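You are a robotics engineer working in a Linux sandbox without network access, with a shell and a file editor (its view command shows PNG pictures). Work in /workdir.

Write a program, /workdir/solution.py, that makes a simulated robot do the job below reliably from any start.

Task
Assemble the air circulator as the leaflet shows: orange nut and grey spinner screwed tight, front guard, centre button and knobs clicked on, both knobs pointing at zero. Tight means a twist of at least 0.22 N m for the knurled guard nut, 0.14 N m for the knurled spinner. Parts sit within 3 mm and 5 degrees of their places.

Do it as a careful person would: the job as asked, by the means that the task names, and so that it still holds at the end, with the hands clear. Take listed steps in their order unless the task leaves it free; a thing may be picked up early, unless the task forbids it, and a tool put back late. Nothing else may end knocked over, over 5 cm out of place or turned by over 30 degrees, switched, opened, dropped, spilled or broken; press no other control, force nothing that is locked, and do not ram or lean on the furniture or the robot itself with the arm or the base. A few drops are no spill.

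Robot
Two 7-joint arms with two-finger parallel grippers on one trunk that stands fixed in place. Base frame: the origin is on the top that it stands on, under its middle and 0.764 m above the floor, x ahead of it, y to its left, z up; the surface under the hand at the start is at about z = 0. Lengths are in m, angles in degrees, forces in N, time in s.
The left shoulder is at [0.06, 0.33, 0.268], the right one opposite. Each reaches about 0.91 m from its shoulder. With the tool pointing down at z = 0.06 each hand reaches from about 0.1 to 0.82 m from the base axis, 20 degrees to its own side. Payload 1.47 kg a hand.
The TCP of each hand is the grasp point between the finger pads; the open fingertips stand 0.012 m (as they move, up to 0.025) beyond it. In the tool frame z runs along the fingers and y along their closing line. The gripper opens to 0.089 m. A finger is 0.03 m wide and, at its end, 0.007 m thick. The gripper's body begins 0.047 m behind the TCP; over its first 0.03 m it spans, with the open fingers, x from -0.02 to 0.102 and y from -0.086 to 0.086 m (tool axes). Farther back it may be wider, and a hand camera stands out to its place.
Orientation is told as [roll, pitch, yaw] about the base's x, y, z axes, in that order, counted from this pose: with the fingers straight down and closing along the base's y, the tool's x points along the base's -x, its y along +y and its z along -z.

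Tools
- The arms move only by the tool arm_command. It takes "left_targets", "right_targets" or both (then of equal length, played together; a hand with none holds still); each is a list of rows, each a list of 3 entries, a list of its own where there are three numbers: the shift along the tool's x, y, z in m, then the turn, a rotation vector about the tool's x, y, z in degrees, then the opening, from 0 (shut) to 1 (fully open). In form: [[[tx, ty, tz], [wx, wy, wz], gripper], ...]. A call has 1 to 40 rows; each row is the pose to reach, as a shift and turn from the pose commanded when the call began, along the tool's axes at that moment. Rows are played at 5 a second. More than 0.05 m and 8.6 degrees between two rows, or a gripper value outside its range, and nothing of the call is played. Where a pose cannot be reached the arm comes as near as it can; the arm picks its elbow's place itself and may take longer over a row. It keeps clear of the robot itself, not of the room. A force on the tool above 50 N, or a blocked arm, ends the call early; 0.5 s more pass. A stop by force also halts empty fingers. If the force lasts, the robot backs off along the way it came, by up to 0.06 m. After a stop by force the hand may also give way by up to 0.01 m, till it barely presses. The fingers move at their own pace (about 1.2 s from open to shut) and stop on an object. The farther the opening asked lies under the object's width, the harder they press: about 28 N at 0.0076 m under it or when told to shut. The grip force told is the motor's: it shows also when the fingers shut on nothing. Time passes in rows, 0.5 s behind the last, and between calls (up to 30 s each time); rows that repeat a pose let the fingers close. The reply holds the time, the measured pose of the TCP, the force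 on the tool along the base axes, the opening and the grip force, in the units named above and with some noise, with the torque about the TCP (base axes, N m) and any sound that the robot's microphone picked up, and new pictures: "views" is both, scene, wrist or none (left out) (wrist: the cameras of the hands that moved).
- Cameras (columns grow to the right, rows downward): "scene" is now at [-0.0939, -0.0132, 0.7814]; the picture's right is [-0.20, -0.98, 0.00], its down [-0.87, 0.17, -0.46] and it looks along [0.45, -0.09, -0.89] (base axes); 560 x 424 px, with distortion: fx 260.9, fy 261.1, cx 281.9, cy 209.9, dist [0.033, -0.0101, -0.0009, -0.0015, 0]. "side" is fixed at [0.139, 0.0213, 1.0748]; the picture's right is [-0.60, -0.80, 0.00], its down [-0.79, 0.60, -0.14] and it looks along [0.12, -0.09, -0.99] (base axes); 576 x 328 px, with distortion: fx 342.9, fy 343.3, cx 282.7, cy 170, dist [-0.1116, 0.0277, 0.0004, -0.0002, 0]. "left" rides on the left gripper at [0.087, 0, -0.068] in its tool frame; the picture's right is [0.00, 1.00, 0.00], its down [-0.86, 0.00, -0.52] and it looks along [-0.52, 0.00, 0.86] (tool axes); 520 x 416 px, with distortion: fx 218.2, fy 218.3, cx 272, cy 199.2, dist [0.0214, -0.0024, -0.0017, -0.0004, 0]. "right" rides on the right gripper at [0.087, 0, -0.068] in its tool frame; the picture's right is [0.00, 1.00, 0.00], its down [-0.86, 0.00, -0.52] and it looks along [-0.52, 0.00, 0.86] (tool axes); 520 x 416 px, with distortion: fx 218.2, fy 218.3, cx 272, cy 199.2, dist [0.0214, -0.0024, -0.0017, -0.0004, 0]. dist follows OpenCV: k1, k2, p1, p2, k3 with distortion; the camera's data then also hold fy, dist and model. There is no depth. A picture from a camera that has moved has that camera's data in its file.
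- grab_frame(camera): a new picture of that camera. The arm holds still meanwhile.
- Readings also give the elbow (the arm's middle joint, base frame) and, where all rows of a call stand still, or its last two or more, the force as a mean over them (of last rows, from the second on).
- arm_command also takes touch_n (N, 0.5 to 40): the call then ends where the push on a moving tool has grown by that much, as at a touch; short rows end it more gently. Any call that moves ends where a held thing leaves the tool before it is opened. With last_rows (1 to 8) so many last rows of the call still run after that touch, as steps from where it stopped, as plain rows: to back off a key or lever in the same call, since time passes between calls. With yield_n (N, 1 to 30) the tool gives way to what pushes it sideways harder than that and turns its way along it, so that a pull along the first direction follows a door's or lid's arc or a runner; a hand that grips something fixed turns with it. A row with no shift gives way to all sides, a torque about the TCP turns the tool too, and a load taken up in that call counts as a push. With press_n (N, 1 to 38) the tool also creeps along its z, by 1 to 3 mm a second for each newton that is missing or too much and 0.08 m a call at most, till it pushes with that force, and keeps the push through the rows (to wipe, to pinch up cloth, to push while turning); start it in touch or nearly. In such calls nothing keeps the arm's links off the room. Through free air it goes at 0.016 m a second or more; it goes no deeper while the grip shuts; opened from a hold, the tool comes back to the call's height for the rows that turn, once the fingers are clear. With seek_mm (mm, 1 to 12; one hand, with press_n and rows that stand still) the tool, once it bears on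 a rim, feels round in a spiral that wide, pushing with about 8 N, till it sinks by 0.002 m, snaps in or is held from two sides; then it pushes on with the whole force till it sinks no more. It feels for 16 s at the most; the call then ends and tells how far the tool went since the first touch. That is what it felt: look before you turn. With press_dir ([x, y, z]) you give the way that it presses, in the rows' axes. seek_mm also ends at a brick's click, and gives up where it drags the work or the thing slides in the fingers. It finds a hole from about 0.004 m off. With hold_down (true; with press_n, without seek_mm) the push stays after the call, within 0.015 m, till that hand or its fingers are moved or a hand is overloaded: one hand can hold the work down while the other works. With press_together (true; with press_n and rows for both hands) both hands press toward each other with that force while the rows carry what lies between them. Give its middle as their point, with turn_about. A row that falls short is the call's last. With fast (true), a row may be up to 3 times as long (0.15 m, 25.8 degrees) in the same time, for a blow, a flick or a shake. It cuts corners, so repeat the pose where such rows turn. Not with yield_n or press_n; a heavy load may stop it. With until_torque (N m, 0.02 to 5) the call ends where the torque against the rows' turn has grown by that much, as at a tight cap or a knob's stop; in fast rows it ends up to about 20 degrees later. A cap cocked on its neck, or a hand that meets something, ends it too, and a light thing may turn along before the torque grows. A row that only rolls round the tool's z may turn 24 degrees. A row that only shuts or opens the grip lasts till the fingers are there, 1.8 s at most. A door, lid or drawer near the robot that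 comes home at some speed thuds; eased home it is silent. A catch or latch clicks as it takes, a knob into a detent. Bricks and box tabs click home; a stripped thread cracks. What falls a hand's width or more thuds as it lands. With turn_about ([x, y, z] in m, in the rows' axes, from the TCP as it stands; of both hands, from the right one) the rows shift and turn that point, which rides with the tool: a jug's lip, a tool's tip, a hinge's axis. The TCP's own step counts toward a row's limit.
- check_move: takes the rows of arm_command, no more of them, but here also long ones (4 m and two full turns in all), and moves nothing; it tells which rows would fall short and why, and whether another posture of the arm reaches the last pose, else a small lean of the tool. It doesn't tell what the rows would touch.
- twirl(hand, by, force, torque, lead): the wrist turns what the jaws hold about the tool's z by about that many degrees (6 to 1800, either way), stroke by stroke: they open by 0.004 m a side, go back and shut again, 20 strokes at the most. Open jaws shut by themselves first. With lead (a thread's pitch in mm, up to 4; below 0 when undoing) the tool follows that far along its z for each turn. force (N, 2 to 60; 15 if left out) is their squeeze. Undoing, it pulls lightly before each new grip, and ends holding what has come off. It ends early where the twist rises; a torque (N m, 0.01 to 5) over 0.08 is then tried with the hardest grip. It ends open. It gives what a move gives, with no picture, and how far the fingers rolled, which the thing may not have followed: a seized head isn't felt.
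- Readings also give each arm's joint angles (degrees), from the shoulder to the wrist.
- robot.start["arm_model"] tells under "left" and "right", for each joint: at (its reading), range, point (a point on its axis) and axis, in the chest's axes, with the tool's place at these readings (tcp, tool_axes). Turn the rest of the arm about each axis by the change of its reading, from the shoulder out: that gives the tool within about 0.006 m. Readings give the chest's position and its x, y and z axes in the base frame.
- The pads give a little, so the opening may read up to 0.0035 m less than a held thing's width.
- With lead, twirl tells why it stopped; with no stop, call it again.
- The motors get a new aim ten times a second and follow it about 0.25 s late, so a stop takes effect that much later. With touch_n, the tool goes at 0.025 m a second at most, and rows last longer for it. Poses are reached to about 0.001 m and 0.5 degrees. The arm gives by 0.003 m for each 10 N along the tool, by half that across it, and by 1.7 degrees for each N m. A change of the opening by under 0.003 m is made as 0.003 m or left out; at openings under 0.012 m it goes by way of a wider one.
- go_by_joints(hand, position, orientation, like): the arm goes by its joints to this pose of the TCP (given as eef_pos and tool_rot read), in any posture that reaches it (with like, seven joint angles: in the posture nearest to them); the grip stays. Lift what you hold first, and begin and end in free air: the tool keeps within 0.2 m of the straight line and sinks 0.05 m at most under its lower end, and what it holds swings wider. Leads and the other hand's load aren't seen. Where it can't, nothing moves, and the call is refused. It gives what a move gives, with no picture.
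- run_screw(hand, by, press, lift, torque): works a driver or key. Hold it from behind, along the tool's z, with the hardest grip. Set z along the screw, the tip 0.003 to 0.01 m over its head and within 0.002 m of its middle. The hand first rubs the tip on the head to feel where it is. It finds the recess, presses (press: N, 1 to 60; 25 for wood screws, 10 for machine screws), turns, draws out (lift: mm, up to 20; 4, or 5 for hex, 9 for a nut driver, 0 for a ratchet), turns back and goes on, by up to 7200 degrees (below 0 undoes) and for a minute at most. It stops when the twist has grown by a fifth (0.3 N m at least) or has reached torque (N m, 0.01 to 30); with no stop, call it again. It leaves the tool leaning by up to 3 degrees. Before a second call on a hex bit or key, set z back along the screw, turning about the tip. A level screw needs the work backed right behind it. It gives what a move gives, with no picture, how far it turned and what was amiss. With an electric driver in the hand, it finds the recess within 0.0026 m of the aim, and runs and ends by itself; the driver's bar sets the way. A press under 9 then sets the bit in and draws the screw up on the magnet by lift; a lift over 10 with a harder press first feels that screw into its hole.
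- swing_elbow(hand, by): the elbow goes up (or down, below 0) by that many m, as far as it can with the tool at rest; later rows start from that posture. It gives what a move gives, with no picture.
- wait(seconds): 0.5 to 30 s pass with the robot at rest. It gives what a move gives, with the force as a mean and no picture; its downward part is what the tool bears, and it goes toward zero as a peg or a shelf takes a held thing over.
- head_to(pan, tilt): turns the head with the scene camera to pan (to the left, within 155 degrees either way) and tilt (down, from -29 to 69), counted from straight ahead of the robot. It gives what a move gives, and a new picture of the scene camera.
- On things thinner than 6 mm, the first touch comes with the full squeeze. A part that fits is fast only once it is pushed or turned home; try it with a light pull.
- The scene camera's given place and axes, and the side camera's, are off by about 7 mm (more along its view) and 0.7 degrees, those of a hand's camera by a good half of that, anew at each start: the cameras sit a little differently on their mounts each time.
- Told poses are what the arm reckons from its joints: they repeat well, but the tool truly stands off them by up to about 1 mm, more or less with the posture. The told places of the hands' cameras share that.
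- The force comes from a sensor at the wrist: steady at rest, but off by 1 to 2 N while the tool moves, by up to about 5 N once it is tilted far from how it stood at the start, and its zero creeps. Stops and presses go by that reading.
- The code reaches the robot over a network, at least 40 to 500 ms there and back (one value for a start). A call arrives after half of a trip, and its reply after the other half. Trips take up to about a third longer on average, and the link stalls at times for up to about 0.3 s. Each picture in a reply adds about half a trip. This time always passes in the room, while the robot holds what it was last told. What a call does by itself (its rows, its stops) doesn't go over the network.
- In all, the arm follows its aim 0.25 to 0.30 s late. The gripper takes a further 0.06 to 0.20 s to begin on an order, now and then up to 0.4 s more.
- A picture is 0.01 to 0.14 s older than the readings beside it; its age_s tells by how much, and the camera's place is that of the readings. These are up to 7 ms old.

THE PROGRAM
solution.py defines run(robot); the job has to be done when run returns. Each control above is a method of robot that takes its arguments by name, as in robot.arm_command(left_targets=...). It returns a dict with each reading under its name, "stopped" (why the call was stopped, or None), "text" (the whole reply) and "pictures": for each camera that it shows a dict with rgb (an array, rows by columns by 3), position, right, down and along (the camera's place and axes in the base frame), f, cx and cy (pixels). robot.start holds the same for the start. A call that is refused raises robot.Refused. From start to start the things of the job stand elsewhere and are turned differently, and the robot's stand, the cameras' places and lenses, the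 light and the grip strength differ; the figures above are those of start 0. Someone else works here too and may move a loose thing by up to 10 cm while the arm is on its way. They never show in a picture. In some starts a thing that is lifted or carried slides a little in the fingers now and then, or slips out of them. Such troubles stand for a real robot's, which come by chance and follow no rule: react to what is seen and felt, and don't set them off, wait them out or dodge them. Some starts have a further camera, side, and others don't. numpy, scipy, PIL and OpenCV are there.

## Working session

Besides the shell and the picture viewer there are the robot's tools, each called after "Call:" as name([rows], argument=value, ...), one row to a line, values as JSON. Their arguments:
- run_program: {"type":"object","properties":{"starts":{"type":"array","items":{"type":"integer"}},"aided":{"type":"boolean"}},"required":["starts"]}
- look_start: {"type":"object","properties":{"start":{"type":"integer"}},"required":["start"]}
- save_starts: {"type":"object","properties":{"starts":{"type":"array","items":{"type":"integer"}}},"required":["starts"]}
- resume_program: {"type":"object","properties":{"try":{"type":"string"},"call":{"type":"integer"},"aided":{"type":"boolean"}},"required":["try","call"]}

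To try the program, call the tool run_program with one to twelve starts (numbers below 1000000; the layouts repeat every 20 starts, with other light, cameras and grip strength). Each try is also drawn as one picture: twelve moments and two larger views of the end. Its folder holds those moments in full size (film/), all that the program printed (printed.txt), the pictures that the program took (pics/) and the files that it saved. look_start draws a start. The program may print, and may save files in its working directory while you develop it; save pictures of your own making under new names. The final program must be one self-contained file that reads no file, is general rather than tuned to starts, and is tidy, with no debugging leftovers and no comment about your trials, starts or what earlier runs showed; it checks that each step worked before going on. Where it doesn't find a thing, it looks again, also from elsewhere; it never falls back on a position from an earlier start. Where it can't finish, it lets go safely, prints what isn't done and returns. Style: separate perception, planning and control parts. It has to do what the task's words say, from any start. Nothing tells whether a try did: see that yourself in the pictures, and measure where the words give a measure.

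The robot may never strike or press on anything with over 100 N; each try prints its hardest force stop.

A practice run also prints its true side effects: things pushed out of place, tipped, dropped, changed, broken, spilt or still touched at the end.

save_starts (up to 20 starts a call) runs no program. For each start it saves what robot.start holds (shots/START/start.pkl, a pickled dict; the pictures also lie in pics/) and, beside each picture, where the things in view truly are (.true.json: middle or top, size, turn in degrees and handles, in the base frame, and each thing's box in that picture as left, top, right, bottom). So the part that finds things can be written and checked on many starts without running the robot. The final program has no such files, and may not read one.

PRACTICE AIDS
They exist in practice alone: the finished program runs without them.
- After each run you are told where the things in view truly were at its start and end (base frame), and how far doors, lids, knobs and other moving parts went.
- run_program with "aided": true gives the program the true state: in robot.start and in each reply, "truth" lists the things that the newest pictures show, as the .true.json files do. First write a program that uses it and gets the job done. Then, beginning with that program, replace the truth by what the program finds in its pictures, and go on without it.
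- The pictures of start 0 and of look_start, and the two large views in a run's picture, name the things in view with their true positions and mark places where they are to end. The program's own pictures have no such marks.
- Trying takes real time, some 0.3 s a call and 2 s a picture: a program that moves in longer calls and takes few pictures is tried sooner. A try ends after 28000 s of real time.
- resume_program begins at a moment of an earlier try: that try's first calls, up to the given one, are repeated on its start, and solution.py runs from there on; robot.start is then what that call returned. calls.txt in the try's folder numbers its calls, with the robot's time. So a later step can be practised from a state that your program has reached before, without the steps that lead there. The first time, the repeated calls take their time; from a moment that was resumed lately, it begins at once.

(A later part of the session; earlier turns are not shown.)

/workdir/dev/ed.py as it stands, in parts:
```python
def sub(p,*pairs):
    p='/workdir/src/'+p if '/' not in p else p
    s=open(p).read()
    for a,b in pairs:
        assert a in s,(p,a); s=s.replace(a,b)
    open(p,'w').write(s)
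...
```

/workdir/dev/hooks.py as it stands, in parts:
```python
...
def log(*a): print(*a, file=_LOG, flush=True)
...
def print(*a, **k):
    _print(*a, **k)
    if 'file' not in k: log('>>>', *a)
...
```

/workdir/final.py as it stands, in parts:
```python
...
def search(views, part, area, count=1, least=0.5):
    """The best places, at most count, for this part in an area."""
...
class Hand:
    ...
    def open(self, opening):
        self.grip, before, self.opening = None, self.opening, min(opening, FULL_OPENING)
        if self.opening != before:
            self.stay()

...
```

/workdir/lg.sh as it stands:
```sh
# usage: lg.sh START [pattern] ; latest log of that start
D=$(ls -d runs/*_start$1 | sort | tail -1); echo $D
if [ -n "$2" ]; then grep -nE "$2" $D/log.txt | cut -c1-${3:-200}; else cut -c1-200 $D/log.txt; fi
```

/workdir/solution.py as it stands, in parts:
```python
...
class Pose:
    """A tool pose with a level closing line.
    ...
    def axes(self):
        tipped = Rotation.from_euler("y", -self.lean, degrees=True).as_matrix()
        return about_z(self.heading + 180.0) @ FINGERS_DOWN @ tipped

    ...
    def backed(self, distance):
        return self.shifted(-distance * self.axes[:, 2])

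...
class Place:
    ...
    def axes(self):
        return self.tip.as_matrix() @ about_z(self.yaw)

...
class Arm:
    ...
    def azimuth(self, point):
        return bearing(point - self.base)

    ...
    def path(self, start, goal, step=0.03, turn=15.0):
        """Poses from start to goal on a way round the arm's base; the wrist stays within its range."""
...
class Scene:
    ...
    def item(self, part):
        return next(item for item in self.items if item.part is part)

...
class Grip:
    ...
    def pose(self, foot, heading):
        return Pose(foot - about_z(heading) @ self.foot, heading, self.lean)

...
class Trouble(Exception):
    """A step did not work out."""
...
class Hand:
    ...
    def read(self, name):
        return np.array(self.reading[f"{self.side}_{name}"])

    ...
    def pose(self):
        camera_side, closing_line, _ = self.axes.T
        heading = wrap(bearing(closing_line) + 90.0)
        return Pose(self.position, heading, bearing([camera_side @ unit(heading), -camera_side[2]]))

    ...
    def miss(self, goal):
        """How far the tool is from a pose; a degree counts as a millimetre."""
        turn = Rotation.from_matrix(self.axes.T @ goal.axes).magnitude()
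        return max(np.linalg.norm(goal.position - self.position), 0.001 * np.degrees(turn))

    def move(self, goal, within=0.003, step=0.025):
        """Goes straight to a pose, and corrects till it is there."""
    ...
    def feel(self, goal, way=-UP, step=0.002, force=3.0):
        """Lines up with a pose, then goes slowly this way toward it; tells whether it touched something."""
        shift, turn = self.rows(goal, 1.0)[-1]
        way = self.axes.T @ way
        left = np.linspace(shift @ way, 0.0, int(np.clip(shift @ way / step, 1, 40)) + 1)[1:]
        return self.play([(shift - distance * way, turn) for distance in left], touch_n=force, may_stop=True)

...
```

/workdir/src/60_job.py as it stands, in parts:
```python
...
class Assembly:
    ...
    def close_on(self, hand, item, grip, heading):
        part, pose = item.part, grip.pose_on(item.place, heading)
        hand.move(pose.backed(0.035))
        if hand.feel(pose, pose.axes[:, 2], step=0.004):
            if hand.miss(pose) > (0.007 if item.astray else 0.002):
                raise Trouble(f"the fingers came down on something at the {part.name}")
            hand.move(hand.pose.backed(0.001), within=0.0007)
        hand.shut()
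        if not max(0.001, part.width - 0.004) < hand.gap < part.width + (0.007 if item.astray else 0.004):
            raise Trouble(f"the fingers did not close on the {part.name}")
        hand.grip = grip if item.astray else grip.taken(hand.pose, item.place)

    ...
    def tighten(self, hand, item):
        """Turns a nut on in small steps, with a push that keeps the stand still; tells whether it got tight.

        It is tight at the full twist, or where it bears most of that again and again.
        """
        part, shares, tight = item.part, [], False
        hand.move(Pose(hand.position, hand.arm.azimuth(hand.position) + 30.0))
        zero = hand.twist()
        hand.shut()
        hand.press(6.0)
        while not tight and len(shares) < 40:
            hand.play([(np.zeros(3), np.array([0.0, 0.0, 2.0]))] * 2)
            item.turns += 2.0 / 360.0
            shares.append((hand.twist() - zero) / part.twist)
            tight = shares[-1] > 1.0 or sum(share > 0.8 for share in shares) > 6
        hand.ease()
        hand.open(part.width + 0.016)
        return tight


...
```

```bash
cd /workdir && grep -n "out of reach" runs/072_start500/calls.txt | head -3; sed -n 1,200p runs/072_start500/log.txt | grep -v EXAMINE | sed -n 38,90p | cut -c1-300; grep -n -B8 -A10 "cannot get" runs/072_start500/log.txt | cut -c1-280
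```

```text
 385.3 r spinner:look_round.travel.travel go_by_  [ 0.2562 -0.2174  0.1523] h87.3 l0.1 F[-0.1 -0.6 -0.4] Mz0.0 g0.0884 q3 1
 387.3 r spinner:look_round.travel.travel go_by_  [ 0.2561 -0.2175  0.1521] h29.9 l0.1 F[ 0.2 -1.1 -0.4] Mz0.0 g0.0884 q3 1
       look 007_spinner_look_round.pkl 
 389.5 r spinner:look_round.travel.travel go_by_  [ 0.2561 -0.2172  0.1517] h-27.6 l0.1 F[ 0.2 -0.4 -0.5] Mz0.0 g0.0884 q3 1
 391.6 r spinner:look_round.travel.travel go_by_  [ 0.2563 -0.2176  0.1522] h-85.0 l-0.0 F[ 0.2 -0.8 -0.5] Mz-0.01 g0.0884 q3 1
       look 008_spinner_look_round.pkl 
        FOUND lost False astray False spinner [ 0.1526 -0.2767  0.019 ] tilt 0 toward 0 q0.87 err [0.6 0.3 0. ] true tilt 0
        STATE 286
        PLAN guard nut left lean 0.0 swing 0.0 tilt 0.0 open 0.072 pick 320 put 300 cost 2.2
        PLAN rotor right lean 0.0 swing 0.0 tilt 0.0 open 0.060 pick 70 put 40 cost 0.0
        RELOC spinner (np.float64(1.6), 'right lean 33.0 swing 0.0 tilt 0.0 open 0.055 pick 30 put 70 cost 5.7', array([ 0.3903, -0.231 ,  0.009 ]))
 397.1 r spinner:make_handy.relocate.grasp arm_co1  [ 0.2564 -0.2177  0.1525] h-85.0 l0.1 F[ 0.3 -1.1 -0.6] Mz0.0 g0.0544 q3 1
 399.1 r spinner:grasp.travel.travel go_by_  [ 0.2662 -0.2118  0.1471] h-27.2 l0.1 F[-0.1 -0.9 -0.7] Mz0.0 g0.0544 q3 0
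 401.1 r spinner:grasp.travel.travel go_by_  [ 0.2771 -0.2052  0.1422] h30.1 l0.2 F[ 0.6 -1.  -0.6] Mz0.0 g0.0544 q3 1
 402.2 r spinner:grasp.travel.travel go_by_  [ 0.2408 -0.2259  0.1415] h30.0 l16.5 F[ 0.5 -0.6 -0.7] Mz-0.03 g0.0544 q3 1
 403.3 r spinner:grasp.travel.travel go_by_  [ 0.2044 -0.2471  0.142 ] h30.1 l32.9 F[ 0.5 -0.6 -0.6] Mz-0.07 g0.0544 q3 1
 404.2 r spinner:grasp.travel.travel arm_co1  [ 0.2033 -0.2471  0.1267] h30.0 l33.0 F[ 0.5 -0.6 -0.8] Mz-0.06 g0.0544 q3 1
       look 009_spinner_locate.pkl 
        locate [ 0.1523 -0.2773  0.009 ] yaw -0.0 q0.98 err [ 0.3 -0.3  0. ] 7.0 tilt 0
 405.6 r spinner:make_handy.relocate.grasp arm_co3  [ 0.1732 -0.2652  0.0732] h30.0 l33.0 F[ 0.5 -0.5 -0.6] Mz-0.06 g0.0544 q3 1
       look 010_spinner_locate.pkl 
        locate [ 0.1514 -0.2781  0.009 ] yaw -0.0 q0.96 err [-0.6 -1.1  0. ] 7.0 tilt 0
 408.3 r spinner:grasp.close_on.feel arm_co9  [ 0.1566 -0.2756  0.0431] h29.9 l32.9 F[ 0.4 -0.9 -0.4] Mz-0.07 g0.0544 q3 2
 409.8 r spinner:relocate.grasp.close_on arm_co1  [ 0.1566 -0.2757  0.0431] h29.9 l32.9 F[ 0.3 -0.8 -0.4] Mz-0.07 g0.0296 q3 2
       look 011_spinner_grasp.pkl held est-true [-0.3635 -0.5594  0.0017] tilt 0 yaw 7.0
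 410.8 r spinner:make_handy.relocate.lift arm_co1  [ 0.156  -0.276   0.0553] h29.9 l32.9 F[ 0.3 -0.3 -1. ] Mz-0.04 g0.0296 q3 2
 411.7 r spinner:put_down.travel.travel arm_co1  [ 0.1555 -0.2754  0.0937] h30.0 l33.0 F[ 0.3 -1.3 -1. ] Mz-0.11 g0.0296 q3 2
 412.8 r spinner:put_down.travel.travel go_by_  [ 0.2085 -0.246   0.0934] h30.0 l18.8 F[ 0.4 -0.7 -0.4] Mz-0.04 g0.0296 q3 1
 413.9 r spinner:put_down.travel.travel go_by_  [ 0.2607 -0.2172  0.0933] h30.1 l4.7 F[ 0.4 -1.  -0.3] Mz-0.01 g0.0296 q3 1
 415.0 r spinner:put_down.travel.travel arm_co2  [ 0.2601 -0.2176  0.1389] h30.1 l4.6 F[-0.1 -0.7 -0.5] Mz0.0 g0.0296 q3 0
 416.0 r spinner:put_down.travel.travel go_by_  [ 0.2782 -0.2071  0.1387] h30.1 l-0.1 F[ 0.3 -0.6 -0.4] Mz0.0 g0.0296 q3 0
 417.9 r spinner:put_down.travel.travel go_by_  [ 0.3693 -0.2187  0.1383] h62.0 l-0.2 F[ 0.  -0.2 -0.4] Mz0.01 g0.0296 q3 0
 418.9 r spinner:put_down.travel.travel arm_co2  [ 0.3694 -0.2186  0.0939] h62.0 l-0.2 F[ 0.5 -0.8 -0.3] Mz0.01 g0.0296 q3 0
 420.0 r spinner:put_down.travel.travel go_by_  [ 0.3923 -0.2254  0.0935] h69.9 l0.2 F[ 0.2 -0.7 -0.7] Mz0.01 g0.0296 q3 -2
 421.2 r spinner:put_down.travel.travel go_by_  [ 0.3927 -0.2256  0.0927] h70.1 l16.5 F[ 0.5 -1.2 -0.2] Mz-0.03 g0.0296 q3 4
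 422.4 r spinner:put_down.travel.travel go_by_  [ 0.3926 -0.2255  0.0932] h69.8 l32.8 F[ 0.6 -0.9 -0.7] Mz-0.06 g0.0296 q3 0
 423.6 r spinner:put_down.travel.travel arm_co2  [ 0.3915 -0.2257  0.0578] h70.3 l33.1 F[ 0.6 -1.  -0.6] Mz-0.08 g0.0296 q3 0
 426.0 r spinner:relocate.put_down.feel arm_co9  [ 0.3928 -0.2251  0.043 ] h69.8 l33.1 F[ 0.5 -0.8  0.3] Mz-0.08 g0.0296 q3 0 stopped in row 9 (right hand): the force on the tool changed by as much as was asked; the commanded pose now l
 427.3 r spinner:relocate.put_down.let_go arm_co1  [ 0.3928 -0.2251  0.0429] h69.8 l33.1 F[ 0.8 -0.8 -0.3] Mz-0.07 g0.0455 q3 0
 428.5 r spinner:relocate.put_down.let_go arm_co3  [ 0.3926 -0.2254  0.0837] h69.9 l32.8 F[ 1.2 -0.6 -0.3] Mz-0.11 g0.0455 q3 1
        PLAN spinner right lean 0.0 swing 0.0 tilt 0.0 open 0.055 pick 340 put 40 cost 1.6
        PLAN front guard right lean 0.0 swing 0.0 tilt 0.0 open 0.064 pick 350 put 40 cost 0.0
        PLAN centre button right lean 26.0 swing 0.0 tilt 0.0 open 0.060 pick 20 put 40 cost 2.4
        PLAN rear guard left lean 0.0 swing 0.0 tilt 0.0 open 0.030 pick 50 put 310 cost 0.1
 430.4 r rear:park.travel.travel arm_co1  [ 0.392  -0.2258  0.0979] h69.9 l32.9 F[ 0.7 -1.1 -0.9] Mz-0.08 g0.0455 q3 1
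 431.6 r rear:park.travel.travel go_by_  [ 0.3925 -0.2261  0.0979] h69.7 l16.5 F[ 0.8 -1.3 -0.5] Mz-0.05 g0.0455 q3 -1
 432.8 r rear:park.travel.travel go_by_  [ 0.3925 -0.226   0.098 ] h69.8 l0.1 F[ 0.3 -0.9 -0.5] Mz0.0 g0.0455 q3 0
 434.7 r rear:park.travel.travel arm_co6  [ 0.3923 -0.2252  0.3087] h69.8 l-0.0 F[ 0.6 -1.5 -0.6] Mz0.0 g0.0455 q3 0
 435.9 r rear:park.travel.travel go_by_  [ 0.4108 -0.3427  0.3312] h39.8 l-0.2 F[ 0.1 -0.2 -0.5] Mz0.01 g0.0455 q3 0
 437.3 r rear:park.travel.travel go_by_  [ 0.3882 -0.4598  0.3533] h9.9 l-0.0 F[ 0.7 -0.5 -0.9] Mz0.01 g0.0455 q3 -0
 439.4 r rear:park.travel.travel go_by_  [ 0.328  -0.5627  0.3753] h-19.8 l-0.0 F[ 0.4 -1.3 -0.5] Mz0.01 g0.0455 q3 -1
 440.6 r rear:park.travel.travel go_by_  [ 0.2359 -0.6411  0.3976] h-49.9 l-0.1 F[ 0.3 -1.  -0.5] Mz0.01 g0.0455 q3 -2
 442.0 r rear:park.travel.travel go_by_  [ 0.1227 -0.6838  0.4204] h-80.2 l-0.1 F[ 0.1 -0.8 -0.3] Mz0.01 g0.0455 q3 -2
298- 807.2 r guard:mount.mount.screw arm_co1  [ 0.3116 -0.1081  0.1303] h-8.2 l-0.0 F[ 0.2 -1.2 -0.5] Mz0.0 g0.0636 q3 29
299- 808.3 r guard:mount.mount.screw arm_co1  [ 0.3103 -0.1075  0.128 ] h-8.2 l0.1 F[ 0.4 -1.2  0. ] Mz0.0 g0.0636 q3 29
300- 841.9 r guard:mount.mount.screw twirl  [ 0.3093 -0.1079  0.1271] h-8.2 l-0.1 F[ 0.5 -1.1 -0.2] Mz0.0 g0.0744 q3 27 fingers rolled: 360.0 strokes: 4
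301- 842.8 r guard:mount.mount.screw arm_co1  [ 0.3092 -0.1082  0.1291] h-8.2 l-0.2 F[ 0.4 -1.4 -0.6] Mz0.01 g0.0744 q3 27
302- 870.8 r guard:mount.mount.screw twirl  [ 0.309  -0.1073  0.1289] h-131.1 l0.3 F[ 0.4 -1.1  0. ] Mz0.01 g0.0744 q3 49 fingers rolled: 125.0 strokes: 5 stopped: the twist at the wrist rose to the torque asked for
303- 873.0 r guard:mount.screw.tighten arm_co20  [ 0.3094 -0.107   0.1286] h176.5 l0.5 F[ 0.5 -0.9 -0.3] Mz0.0 g0.0744 q3 72 right hand out of reach, approached as far as the arm can: row 8 (row 8: the arm would meet the robot's body; 
304- 873.9 r guard:mount.screw.tighten arm_co14  [ 0.3092 -0.1069  0.1288] h176.5 l0.5 F[ 0.4 -1.  -0.2] Mz0.01 g0.0744 q3 72 right hand out of reach, approached as far as the arm can: row 1 (row 1: the arm would meet the robot's body; 
305- 874.7 r guard:mount.screw.tighten arm_co14  [ 0.3093 -0.1069  0.1288] h176.5 l0.5 F[ 0.4 -1.  -0.4] Mz0.01 g0.0744 q3 72 right hand out of reach, approached as far as the arm can: row 1 (row 1: the arm would meet the robot's body; 
306:>>> Mishap: the right hand cannot get to where it is needed.
307-        STATE 507
308- 875.8 r guard:look_round.travel.travel arm_co2  [ 0.3089 -0.1075  0.1738] h176.5 l0.5 F[ 0.5 -0.9 -0.1] Mz0.0 g0.0744 q3 64
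309- 882.4 r guard:look_round.travel.travel go_by_  [ 0.3102 -0.1081  0.259 ] h156.6 l-0.2 F[ 0.1 -0.6 -0.2] Mz0.0 g0.0744 q3 0
310- 883.6 r guard:retrieve.find.look_round arm_co1  [ 0.3102 -0.1081  0.259 ] h156.6 l-0.2 F[ 0.3 -0.7 -0.2] Mz0.0 g0.0884 q3 0
311-       look 023_guard_look_round.pkl 
312- 885.8 r guard:look_round.travel.travel go_by_  [ 0.3101 -0.108   0.2588] h99.1 l-0.1 F[ 0.5 -1.4 -0.3] Mz0.01 g0.0884 q3 1
313- 887.8 r guard:look_round.travel.travel go_by_  [ 0.3102 -0.1079  0.2593] h41.5 l-0.0 F[ 0.4 -0.9 -0.3] Mz0.01 g0.0884 q3 1
314-       look 024_guard_look_round.pkl 
315- 889.9 r guard:look_round.travel.travel go_by_  [ 0.3105 -0.108   0.2591] h-16.0 l-0.0 F[ 0.5 -1.2 -0.1] Mz0.01 g0.0884 q3 3
316- 891.9 r guard:look_round.travel.travel go_by_  [ 0.3105 -0.1076  0.2589] h-73.5 l-0.0 F[ 0.  -0.9 -0.1] Mz0.0 g0.0884 q3 2
```

```bash
cd /workdir && sh lg.sh 519 "STATE|>>>|FOUND|RELOC|PASS|PLAN|twirl" 200 | head -90
```

```text
runs/073_start519
2:        STATE 334
55:        FOUND lost False astray False guard nut [0.4467 0.1858 0.015 ] tilt 0 toward 0 q0.89 err [ 0.7 -0.2 -0. ] true tilt 180
56:        STATE 378
57:        PLAN guard nut left lean 0.0 swing 0.0 tilt 0.0 open 0.072 pick 320 put 310 cost 0.9
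95: 652.8 l guard:mount.mount.screw twirl  [0.3534 0.0297 0.1288] h-50.0 l0.1 F[-0.7 -0.8 -0.6] Mz-0.01 g0.0743 q3 10 fingers rolled: 360.0 strokes: 4
96: 683.5 l guard:mount.mount.screw twirl  [0.3535 0.0302 0.129 ] h-50.3 l-0.4 F[-0.7 -0.3 -0.3] Mz0.0 g0.0743 q3 16 fingers rolled: 360.0 strokes: 4
97: 714.9 l guard:mount.mount.screw twirl  [0.3533 0.0302 0.1293] h-50.2 l-0.4 F[-1.  -0.4 -0.3] Mz0.01 g0.0743 q3 19 fingers rolled: 360.0 strokes: 4
98: 746.9 l guard:mount.mount.screw twirl  [0.3542 0.03   0.1297] h-50.2 l-0.4 F[-0.9  0.  -0.1] Mz-0.01 g0.0743 q3 21 fingers rolled: 360.0 strokes: 4
99: 778.7 l guard:mount.mount.screw twirl  [0.3532 0.0294 0.131 ] h-50.5 l-0.4 F[-0.8 -0.1  0.1] Mz-0.01 g0.0743 q3 22 fingers rolled: 360.0 strokes: 4
101: 811.4 l guard:mount.mount.screw twirl  [0.3534 0.0295 0.1284] h-50.9 l0.3 F[-0.7 -0.4  0. ] Mz-0.01 g0.0743 q3 22 fingers rolled: 360.0 strokes: 4
102: 843.7 l guard:mount.mount.screw twirl  [0.3541 0.0293 0.1286] h-50.6 l0.1 F[-1.2 -0.4  0. ] Mz0.0 g0.0743 q3 22 fingers rolled: 360.0 strokes: 4
103: 875.7 l guard:mount.mount.screw twirl  [0.3535 0.0293 0.1302] h-51.1 l-0.3 F[-0.9 -0.1 -0.3] Mz0.0 g0.0743 q3 23 fingers rolled: 360.0 strokes: 4
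105: 907.8 l guard:mount.mount.screw twirl  [0.353  0.0287 0.1288] h-51.1 l-0.2 F[-1.1 -0.7  0. ] Mz0.0 g0.0743 q3 23 fingers rolled: 360.0 strokes: 4
106: 939.3 l guard:mount.mount.screw twirl  [0.3539 0.0287 0.1291] h-51.3 l-0.1 F[-0.9  0.  -0.2] Mz0.0 g0.0743 q3 22 fingers rolled: 360.0 strokes: 4
107: 971.6 l guard:mount.mount.screw twirl  [0.3538 0.0285 0.1286] h-51.6 l-0.0 F[-0.6 -0.4  0.3] Mz0.01 g0.0743 q3 22 fingers rolled: 360.0 strokes: 4
108:1002.7 l guard:mount.mount.screw twirl  [0.3535 0.0288 0.129 ] h-51.6 l0.1 F[-0.6 -0.5  0.2] Mz0.0 g0.0743 q3 22 fingers rolled: 360.0 strokes: 4
114:>>> Mishap: the guard nut does not get tight.
115:        STATE 430
152:        FOUND lost False astray True guard nut [0.3543 0.0274 0.1085] tilt 177 toward -55 q0.91 err [ 0.3 -0.6  0.5] true tilt 180
153:        PASS guard nut [0.3541 0.0276 0.1145] left 340.0 0.1731493141360495
163:>>> Mishap: the guard nut slipped out of the fingers.
165:        STATE 458
203:        FOUND lost False astray False guard nut [0.3543 0.0207 0.115 ] tilt 0 toward 0 q0.00 err [ 1.3 -1.3  7. ] true tilt 180
204:        STATE 477
205:        PLAN guard nut left lean 0.0 swing 0.0 tilt 0.0 open 0.072 pick 340 put 340 cost 0.5
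235:1179.9 l guard:mount.mount.screw twirl  [0.3522 0.0226 0.1289] h159.9 l-0.0 F[-1.4 -0.6 -0.1] Mz0.02 g0.0743 q3 7 fingers rolled: 360.0 strokes: 3
236:1211.4 l guard:mount.mount.screw twirl  [0.352  0.0222 0.1288] h159.7 l-0.0 F[-1.3 -1.  -0.5] Mz0.02 g0.0743 q3 14 fingers rolled: 360.0 strokes: 3
237:1242.8 l guard:mount.mount.screw twirl  [0.3518 0.0223 0.1292] h159.3 l-0.4 F[-1.3 -1.2 -0.3] Mz0.03 g0.0743 q3 18 fingers rolled: 360.0 strokes: 3
238:1272.8 l guard:mount.mount.screw twirl  [0.352  0.0221 0.129 ] h159.2 l-0.4 F[-1.1 -0.9 -0.5] Mz0.02 g0.0743 q3 20 fingers rolled: 360.0 strokes: 3
239:1303.3 l guard:mount.mount.screw twirl  [0.3534 0.0221 0.1289] h159.4 l-0.1 F[-1.2 -1.2  0.1] Mz0.02 g0.0743 q3 21 fingers rolled: 360.0 strokes: 3
240:1333.9 l guard:mount.mount.screw twirl  [0.3545 0.0228 0.1283] h159.4 l-0.0 F[-1.6 -1.2 -0.5] Mz0.03 g0.0743 q3 22 fingers rolled: 360.0 strokes: 3
241:1364.8 l guard:mount.mount.screw twirl  [0.3526 0.0234 0.1285] h159.4 l0.3 F[-1.3 -1.1 -0.2] Mz0.02 g0.0743 q3 22 fingers rolled: 360.0 strokes: 3
242:1397.1 l guard:mount.mount.screw twirl  [0.3511 0.0219 0.1292] h159.1 l0.3 F[-1.5 -0.9 -0.6] Mz0.02 g0.0743 q3 22 fingers rolled: 360.0 strokes: 3
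243:1428.0 l guard:mount.mount.screw twirl  [0.3519 0.0219 0.1298] h159.3 l-0.0 F[-1.9 -0.9 -0.5] Mz0.02 g0.0743 q3 23 fingers rolled: 360.0 strokes: 3
244:1459.1 l guard:mount.mount.screw twirl  [0.3519 0.0222 0.1301] h159.1 l-0.2 F[-2.1 -1.2 -0.9] Mz0.01 g0.0743 q3 23 fingers rolled: 360.0 strokes: 3
246:1490.9 l guard:mount.mount.screw twirl  [0.3515 0.0215 0.1283] h159.1 l0.2 F[-2.3 -0.8 -1.2] Mz0.01 g0.0743 q3 23 fingers rolled: 360.0 strokes: 3
247:1521.8 l guard:mount.mount.screw twirl  [0.3522 0.0215 0.1284] h158.9 l0.4 F[-2.1 -1.2 -1.1] Mz0.03 g0.0743 q3 23 fingers rolled: 360.0 strokes: 3
253:>>> Mishap: the guard nut does not get tight.
254:        STATE 522
292:        FOUND lost False astray True guard nut [0.3529 0.0202 0.1082] tilt 179 toward -96 q0.92 err [-0.1 -0.8  0.2] true tilt 180
293:        PASS guard nut [0.3529 0.0202 0.1142] right 60.0 0.13525155485689797
366:        STATE 613
394:        FOUND lost False astray False guard nut [0.4354 0.1845 0.015 ] tilt 0 toward 0 q0.96 err [ 0.4 -0.5 -0. ] true tilt 0
395:        STATE 632
396:        PLAN guard nut left lean 0.0 swing 0.0 tilt 0.0 open 0.072 pick 310 put 340 cost 0.6
431:1790.6 l guard:mount.mount.screw twirl  [0.3515 0.0217 0.1274] h159.5 l-0.2 F[-1.9 -1.1 -0.9] Mz0.02 g0.0645 q3 10 fingers rolled: 360.0 strokes: 3
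433:1821.8 l guard:mount.mount.screw twirl  [0.3524 0.022  0.1272] h159.5 l-0.1 F[-2.3 -1.1 -1.2] Mz0.02 g0.0649 q3 15 fingers rolled: 360.0 strokes: 3
435:1853.0 l guard:mount.mount.screw twirl  [0.3519 0.022  0.1285] h159.4 l-0.2 F[-2.5 -0.8 -1. ] Mz0.02 g0.0649 q3 18 fingers rolled: 360.0 strokes: 3
436:1883.6 l guard:mount.mount.screw twirl  [0.3521 0.0215 0.1285] h159.4 l-0.2 F[-2.1 -0.9 -1.1] Mz0.03 g0.0649 q3 20 fingers rolled: 360.0 strokes: 3
437:1914.7 l guard:mount.mount.screw twirl  [0.3525 0.0215 0.1286] h159.4 l-0.2 F[-2.  -1.3 -1.2] Mz0.02 g0.0649 q3 22 fingers rolled: 360.0 strokes: 3
438:1953.0 l guard:mount.mount.screw twirl  [0.352  0.0216 0.1275] h-138.3 l0.3 F[-1.8 -1.2 -1. ] Mz0.03 g0.0649 q3 23 fingers rolled: 309.0 strokes: 4 stopped: the twist at the wrist rose to the torq
455:>>> Mishap: far enough.
456:        STATE 685
457:        PLAN rotor left lean 7.0 swing 0.0 tilt 0.0 open 0.060 pick 340 put 280 cost 1.1
495:        STATE 716
496:        PLAN spinner left lean 0.0 swing 0.0 tilt 0.0 open 0.055 pick 270 put 280 cost 1.2
528:2086.8 l spinner:mount.mount.screw twirl  [0.3524 0.0222 0.1769] h-80.4 l-0.3 F[-2.2 -1.3 -1.3] Mz0.02 g0.0447 q3 12 fingers rolled: 360.0 strokes: 4
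529:2120.2 l spinner:mount.mount.screw twirl  [0.3525 0.0222 0.176 ] h-80.6 l-0.8 F[-2.1 -1.3 -1.2] Mz0.03 g0.0447 q3 16 fingers rolled: 360.0 strokes: 4
531:2154.3 l spinner:mount.mount.screw twirl  [0.3526 0.0225 0.1755] h-80.7 l-0.0 F[-1.9 -1.  -1.1] Mz0.02 g0.0447 q3 18 fingers rolled: 360.0 strokes: 4
533:2194.5 l spinner:mount.mount.screw twirl  [0.3525 0.0221 0.1751] h-60.3 l-0.5 F[-1.6 -1.1 -1.2] Mz0.03 g0.0447 q3 20 fingers rolled: 321.0 strokes: 5 stopped: the twist at the wrist rose to the to
561:        STATE 775
562:        PLAN front guard right lean 0.0 swing 0.0 tilt 0.0 open 0.064 pick 10 put 50 cost 0.0
618:        STATE 826
619:        PLAN centre button right lean 0.0 swing 0.0 tilt 0.0 open 0.060 pick 30 put 50 cost 0.0
677:>>> The air circulator is assembled.
```

```bash
cd /workdir && python - <<'E'
import glob,re,numpy as np
out=[]
for f in glob.glob('runs/0[5-7]*/log.txt'):
    for l in open(f):
        if 'twirl' in l and 'twist at the wrist' in l:
            m=re.search(r' ([lr]) (\w+):.*\[\s*([-\d.]+)\s+([-\d.]+)\s+[-\d.]+\s*\] h([-\d.]+).*q3 (-?\d+)',l)
            if m:
                s=1 if m[1]=='l' else -1; az=np.degrees(np.arctan2(float(m[4])-0.33*s,float(m[3])-0.06))
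                out.append((round((float(m[5])-az+180)%360-180),int(m[6]),m[1],f[5:17]))
out.sort(); print(len(out)); print(out[:14]); print(out[-14:])
E
grep -n "row 7" runs/072_start500/calls.txt | head -2; sed -n 255,266p runs/072_start500/calls.txt | cut -c1-400
```

```text
57
[(-173, 49, 'r', '072_start500'), (-130, 51, 'l', '051_start148'), (-125, 30, 'r', '070_start36/'), (-121, 42, 'r', '051_start140'), (-117, 29, 'r', '060_start156'), (-117, 36, 'r', '071_start510'), (-107, 24, 'r', '060_start156'), (-107, 40, 'r', '060_start155'), (-106, 24, 'r', '070_start36/'), (-105, 32, 'r', '072_start500'), (-105, 40, 'r', '070_start35/'), (-104, 4, 'l', '071_start512'), (-103, 35, 'l', '065_start160'), (-102, 29, 'r', '071_start510')]
[(6, 14, 'r', '071_start515'), (6, 23, 'r', '060_start157'), (13, 25, 'l', '050_start114'), (14, 12, 'l', '050_start123'), (14, 14, 'l', '071_start504'), (14, 21, 'l', '051_start142'), (14, 22, 'l', '060_start152'), (15, 20, 'l', '051_start142'), (15, 20, 'l', '060_start162'), (19, 7, 'r', '063_start153'), (21, 25, 'l', '060_start160'), (22, 19, 'l', '060_start157'), (34, 24, 'l', '071_start502'), (53, 26, 'l', '060_start162')]
255 342.0 s go_by_joints
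256 342.9 s arm_command
257 344.1 s go_by_joints
258 345.2 s go_by_joints
259 345.3 s grab_frame
260 346.6 s arm_command
261 346.7 s grab_frame
262 348.9 s arm_command
263 350.5 s arm_command
264 352.0 s arm_command
265 353.0 s arm_command
266 353.9 s arm_command
```

```bash
cd /workdir && python - <<'E'
import sys; sys.path.insert(0,'dev')
from ed import sub
sub('60_job.py',('''        hand.move(Pose(hand.position, hand.arm.azimuth(hand.position) + 30.0))
''','''        for pose in hand.arm.path(hand.pose, Pose(hand.position, hand.arm.azimuth(hand.position) + 30.0), turn=160.0):
            hand.move(pose)
'''),
('''        if hand.feel(pose, pose.axes[:, 2], step=0.004):
            if hand.miss(pose) > (0.007 if item.astray else 0.002):
                raise Trouble(f"the fingers came down on something at the {part.name}")
            hand.move(hand.pose.backed(0.001), within=0.0007)
''','''        touched = hand.feel(pose, pose.axes[:, 2], step=0.004)
        if hand.miss(pose) > (0.002 if touched and not item.astray else 0.007):
            raise Trouble(f"the fingers did not get down to the {part.name}")
        if touched:
            hand.move(hand.pose.backed(0.001), within=0.0007)
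'''))
E
sh mk.sh final; awk 'length>120{print FILENAME": "FNR}' solution.py; python -m pyflakes solution.py 2>&1 | head; python - <<'E'
import ast,re,collections
src=open('/workdir/solution.py').read(); t=ast.parse(src)
names=[n.name for n in ast.walk(t) if isinstance(n,(ast.FunctionDef,ast.ClassDef))]
names+=[x.id for n in t.body if isinstance(n,ast.Assign) for tg in n.targets for x in ast.walk(tg) if isinstance(x,ast.Name)]
names+=[a.asname or a.name for n in t.body if isinstance(n,(ast.Import,ast.ImportFrom)) for a in n.names]
print([n for n in set(names) if len(re.findall(r'\b'+n+r'\b',src))<2])
print(re.findall(r'.*(?:open\(["\']|pickle|truth|start \d|run \d|trial).*',src))
E
diff <(cat src_071/*.py) solution.py; (time python dev/t_plan.py 0 7 13 18) 2>&1 | tail -12
```

```text
2256 final.py
python3.13: No module named pyflakes
[]
['        for trial in self.TRIALS:', '            rim = max(rim, touch(*trial))']
276c276
<     "rear guard", ((0.076, 0.0, 0.003), (0.0835, 0.003, 0.046, 0.077)),
---
>     "rear guard", ((0.076, 0.0, 0.003), (0.0835, 0.003, 0.046, 0.0788)),
801a802,806
>     def righted(self, pose, share=1.0):
>         """The pose with this share of its lean given up, and as far out from the base as the arm needs for that."""
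>         outward = max(0.25 - self.radius(pose.position), 0.0) * unit(self.azimuth(pose.position))
>         return replace(pose.shifted(share * outward), lean=(1.0 - share) * pose.lean)
> 
1162,1163c1167,1168
<         above = [replace(pose.shifted(0.10 * way), lean=share * pose.lean)
<                  for share in ((1.0, 0.5, 0.0) if steep else (1.0,)) for pose, way in zip(poses, ways)]
---
>         above = [arm.righted(pose.shifted(0.10 * way), share)
>                  for share in ((0.0, 0.5, 1.0) if steep else (0.0,)) for pose, way in zip(poses, ways)]
1242a1248,1249
>             if part.small and 0.0 < abs(lean) < (15.0 if tilt else 10.0):    # for a part that lies against a wall
>                 grips.append((20.0, Grip.nominal(part, lean, side, -0.013 * np.sign(lean), way * tilt)))
1303c1310,1311
<         picks = self.picks(item, part.opening, higher) or self.picks(item, part.width + 0.009, higher)
---
>         openings = (part.opening, part.width + 0.009, part.width + 0.005)
>         picks = next(filter(None, (self.picks(item, opening, higher) for opening in openings)), [])
1615c1623
<                 sweep = [pose] + hand.arm.path(pose, replace(pose, lean=0.0))
---
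>                 sweep = [pose] + hand.arm.path(pose, hand.arm.righted(pose))
1620c1628
<         """Goes up, across and down to a pose; a part is carried no higher than it has to be."""
---
>         """Goes up, across and down to a pose: with a part, or at the end of its reach, no higher than it has to."""
1622,1623c1630,1634
<         if hand.grip is not None:
<             legs = [(end.position[2], end) for end in self.planner.low_way(poses, *self.outfit(hand))]
---
>         lowest, blind = min(hand.position[2], goal.position[2]), self.scene.stand is None
>         height = 0.32 if blind else self.planner.transit_height(poses, *self.outfit(hand), lowest)
>         raised = [pose.at(max(height, pose.position[2])) for pose in (hand.pose, goal)]
>         if blind or hand.grip is None and hand.arm.solve(raised)[1].all():
>             legs = [(raised[0].position[2], raised[1])]
1625,1627c1636
<             lowest, blind = min(hand.position[2], goal.position[2]), self.scene.stand is None
<             height = 0.32 if blind else self.planner.transit_height(poses, *self.outfit(hand), lowest)
<             legs = [(max(height, hand.position[2]), goal.at(max(height, goal.position[2])))]
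---
>             legs = [(end.position[2], end) for end in self.planner.low_way(poses, *self.outfit(hand))]
1948c1957
<         item.lost = True
---
>         item.lost, item.put_off = True, False
2049,2051c2058,2061
<         if hand.feel(pose, pose.axes[:, 2], step=0.004):
<             if hand.miss(pose) > (0.007 if item.astray else 0.002):
<                 raise Trouble(f"the fingers came down on something at the {part.name}")
---
>         touched = hand.feel(pose, pose.axes[:, 2], step=0.004)
>         if hand.miss(pose) > (0.002 if touched and not item.astray else 0.007):
>             raise Trouble(f"the fingers did not get down to the {part.name}")
>         if touched:
2223c2233,2234
<         hand.move(Pose(hand.position, hand.arm.azimuth(hand.position) + 30.0))
---
>         for pose in hand.arm.path(hand.pose, Pose(hand.position, hand.arm.azimuth(hand.position) + 30.0), turn=160.0):
>             hand.move(pose)
0 11s kno:l-13/-115,-89/2.0 [kno:r+19/5,63/2.3[  94 -126]] kno:r/74,-63/0.3 [gua:r/-82,114/1.4[123 143]] [spi:r+19/-33,63/2.4[  96 -124]] rea:l/62,1/0.1 gua:l/-131,0/0.9 rot:r/1,-2/0.0 spi:r/-36,-2/1.2 fro:r/-1,-2/0.0 cen:r+26/1,-2/2.3
7 4s kno:l+13/19,73/1.9 kno:r+13/36,-1/1.9 [gua:r/-100,-49/0.7[ -57 -247]] rea:l/-4,-5/0.0 gua:r/-49,-1/0.8 rot:l+7/13,4/1.1 spi:l/-25,4/0.1 fro:r/4,-1/0.0 cen:r/-2,-1/0.0
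13 4s kno:r/-36,-9/0.0 kno:r/29,-38/0.1 [gua:r/-84,11/0.2[ -87 -307]] [spi:r+13/6,-6/1.7[ -34 -154]] rea:r/-33,2/0.0 gua:r/11,-1/0.4 rot:r/3,-1/0.0 spi:r/-6,-1/0.0 fro:r/1,-1/0.0 cen:r+13/-2,-1/1.5
18 6s [kno:l+26/-21,-2/2.6[-96  34]] kno:l/-52,62/0.2 [kno:r+13/3,-3/1.7[-136  -76]] kno:l/-16,-3/0.0 rea:l/-7,2/0.0 gua:l/-2,-1/0.4 rot:l+19/-35,-1/1.9 spi:l/-1,-1/0.0 fro:r/-3,3/0.6 cen:r/-4,3/0.6

real	0m25.908s
user	0m24.346s
sys	0m1.133s
```

```bash
cd /workdir && cp -r src src_074 && cp solution.py solution_074.py
```

```text
(no output)
```

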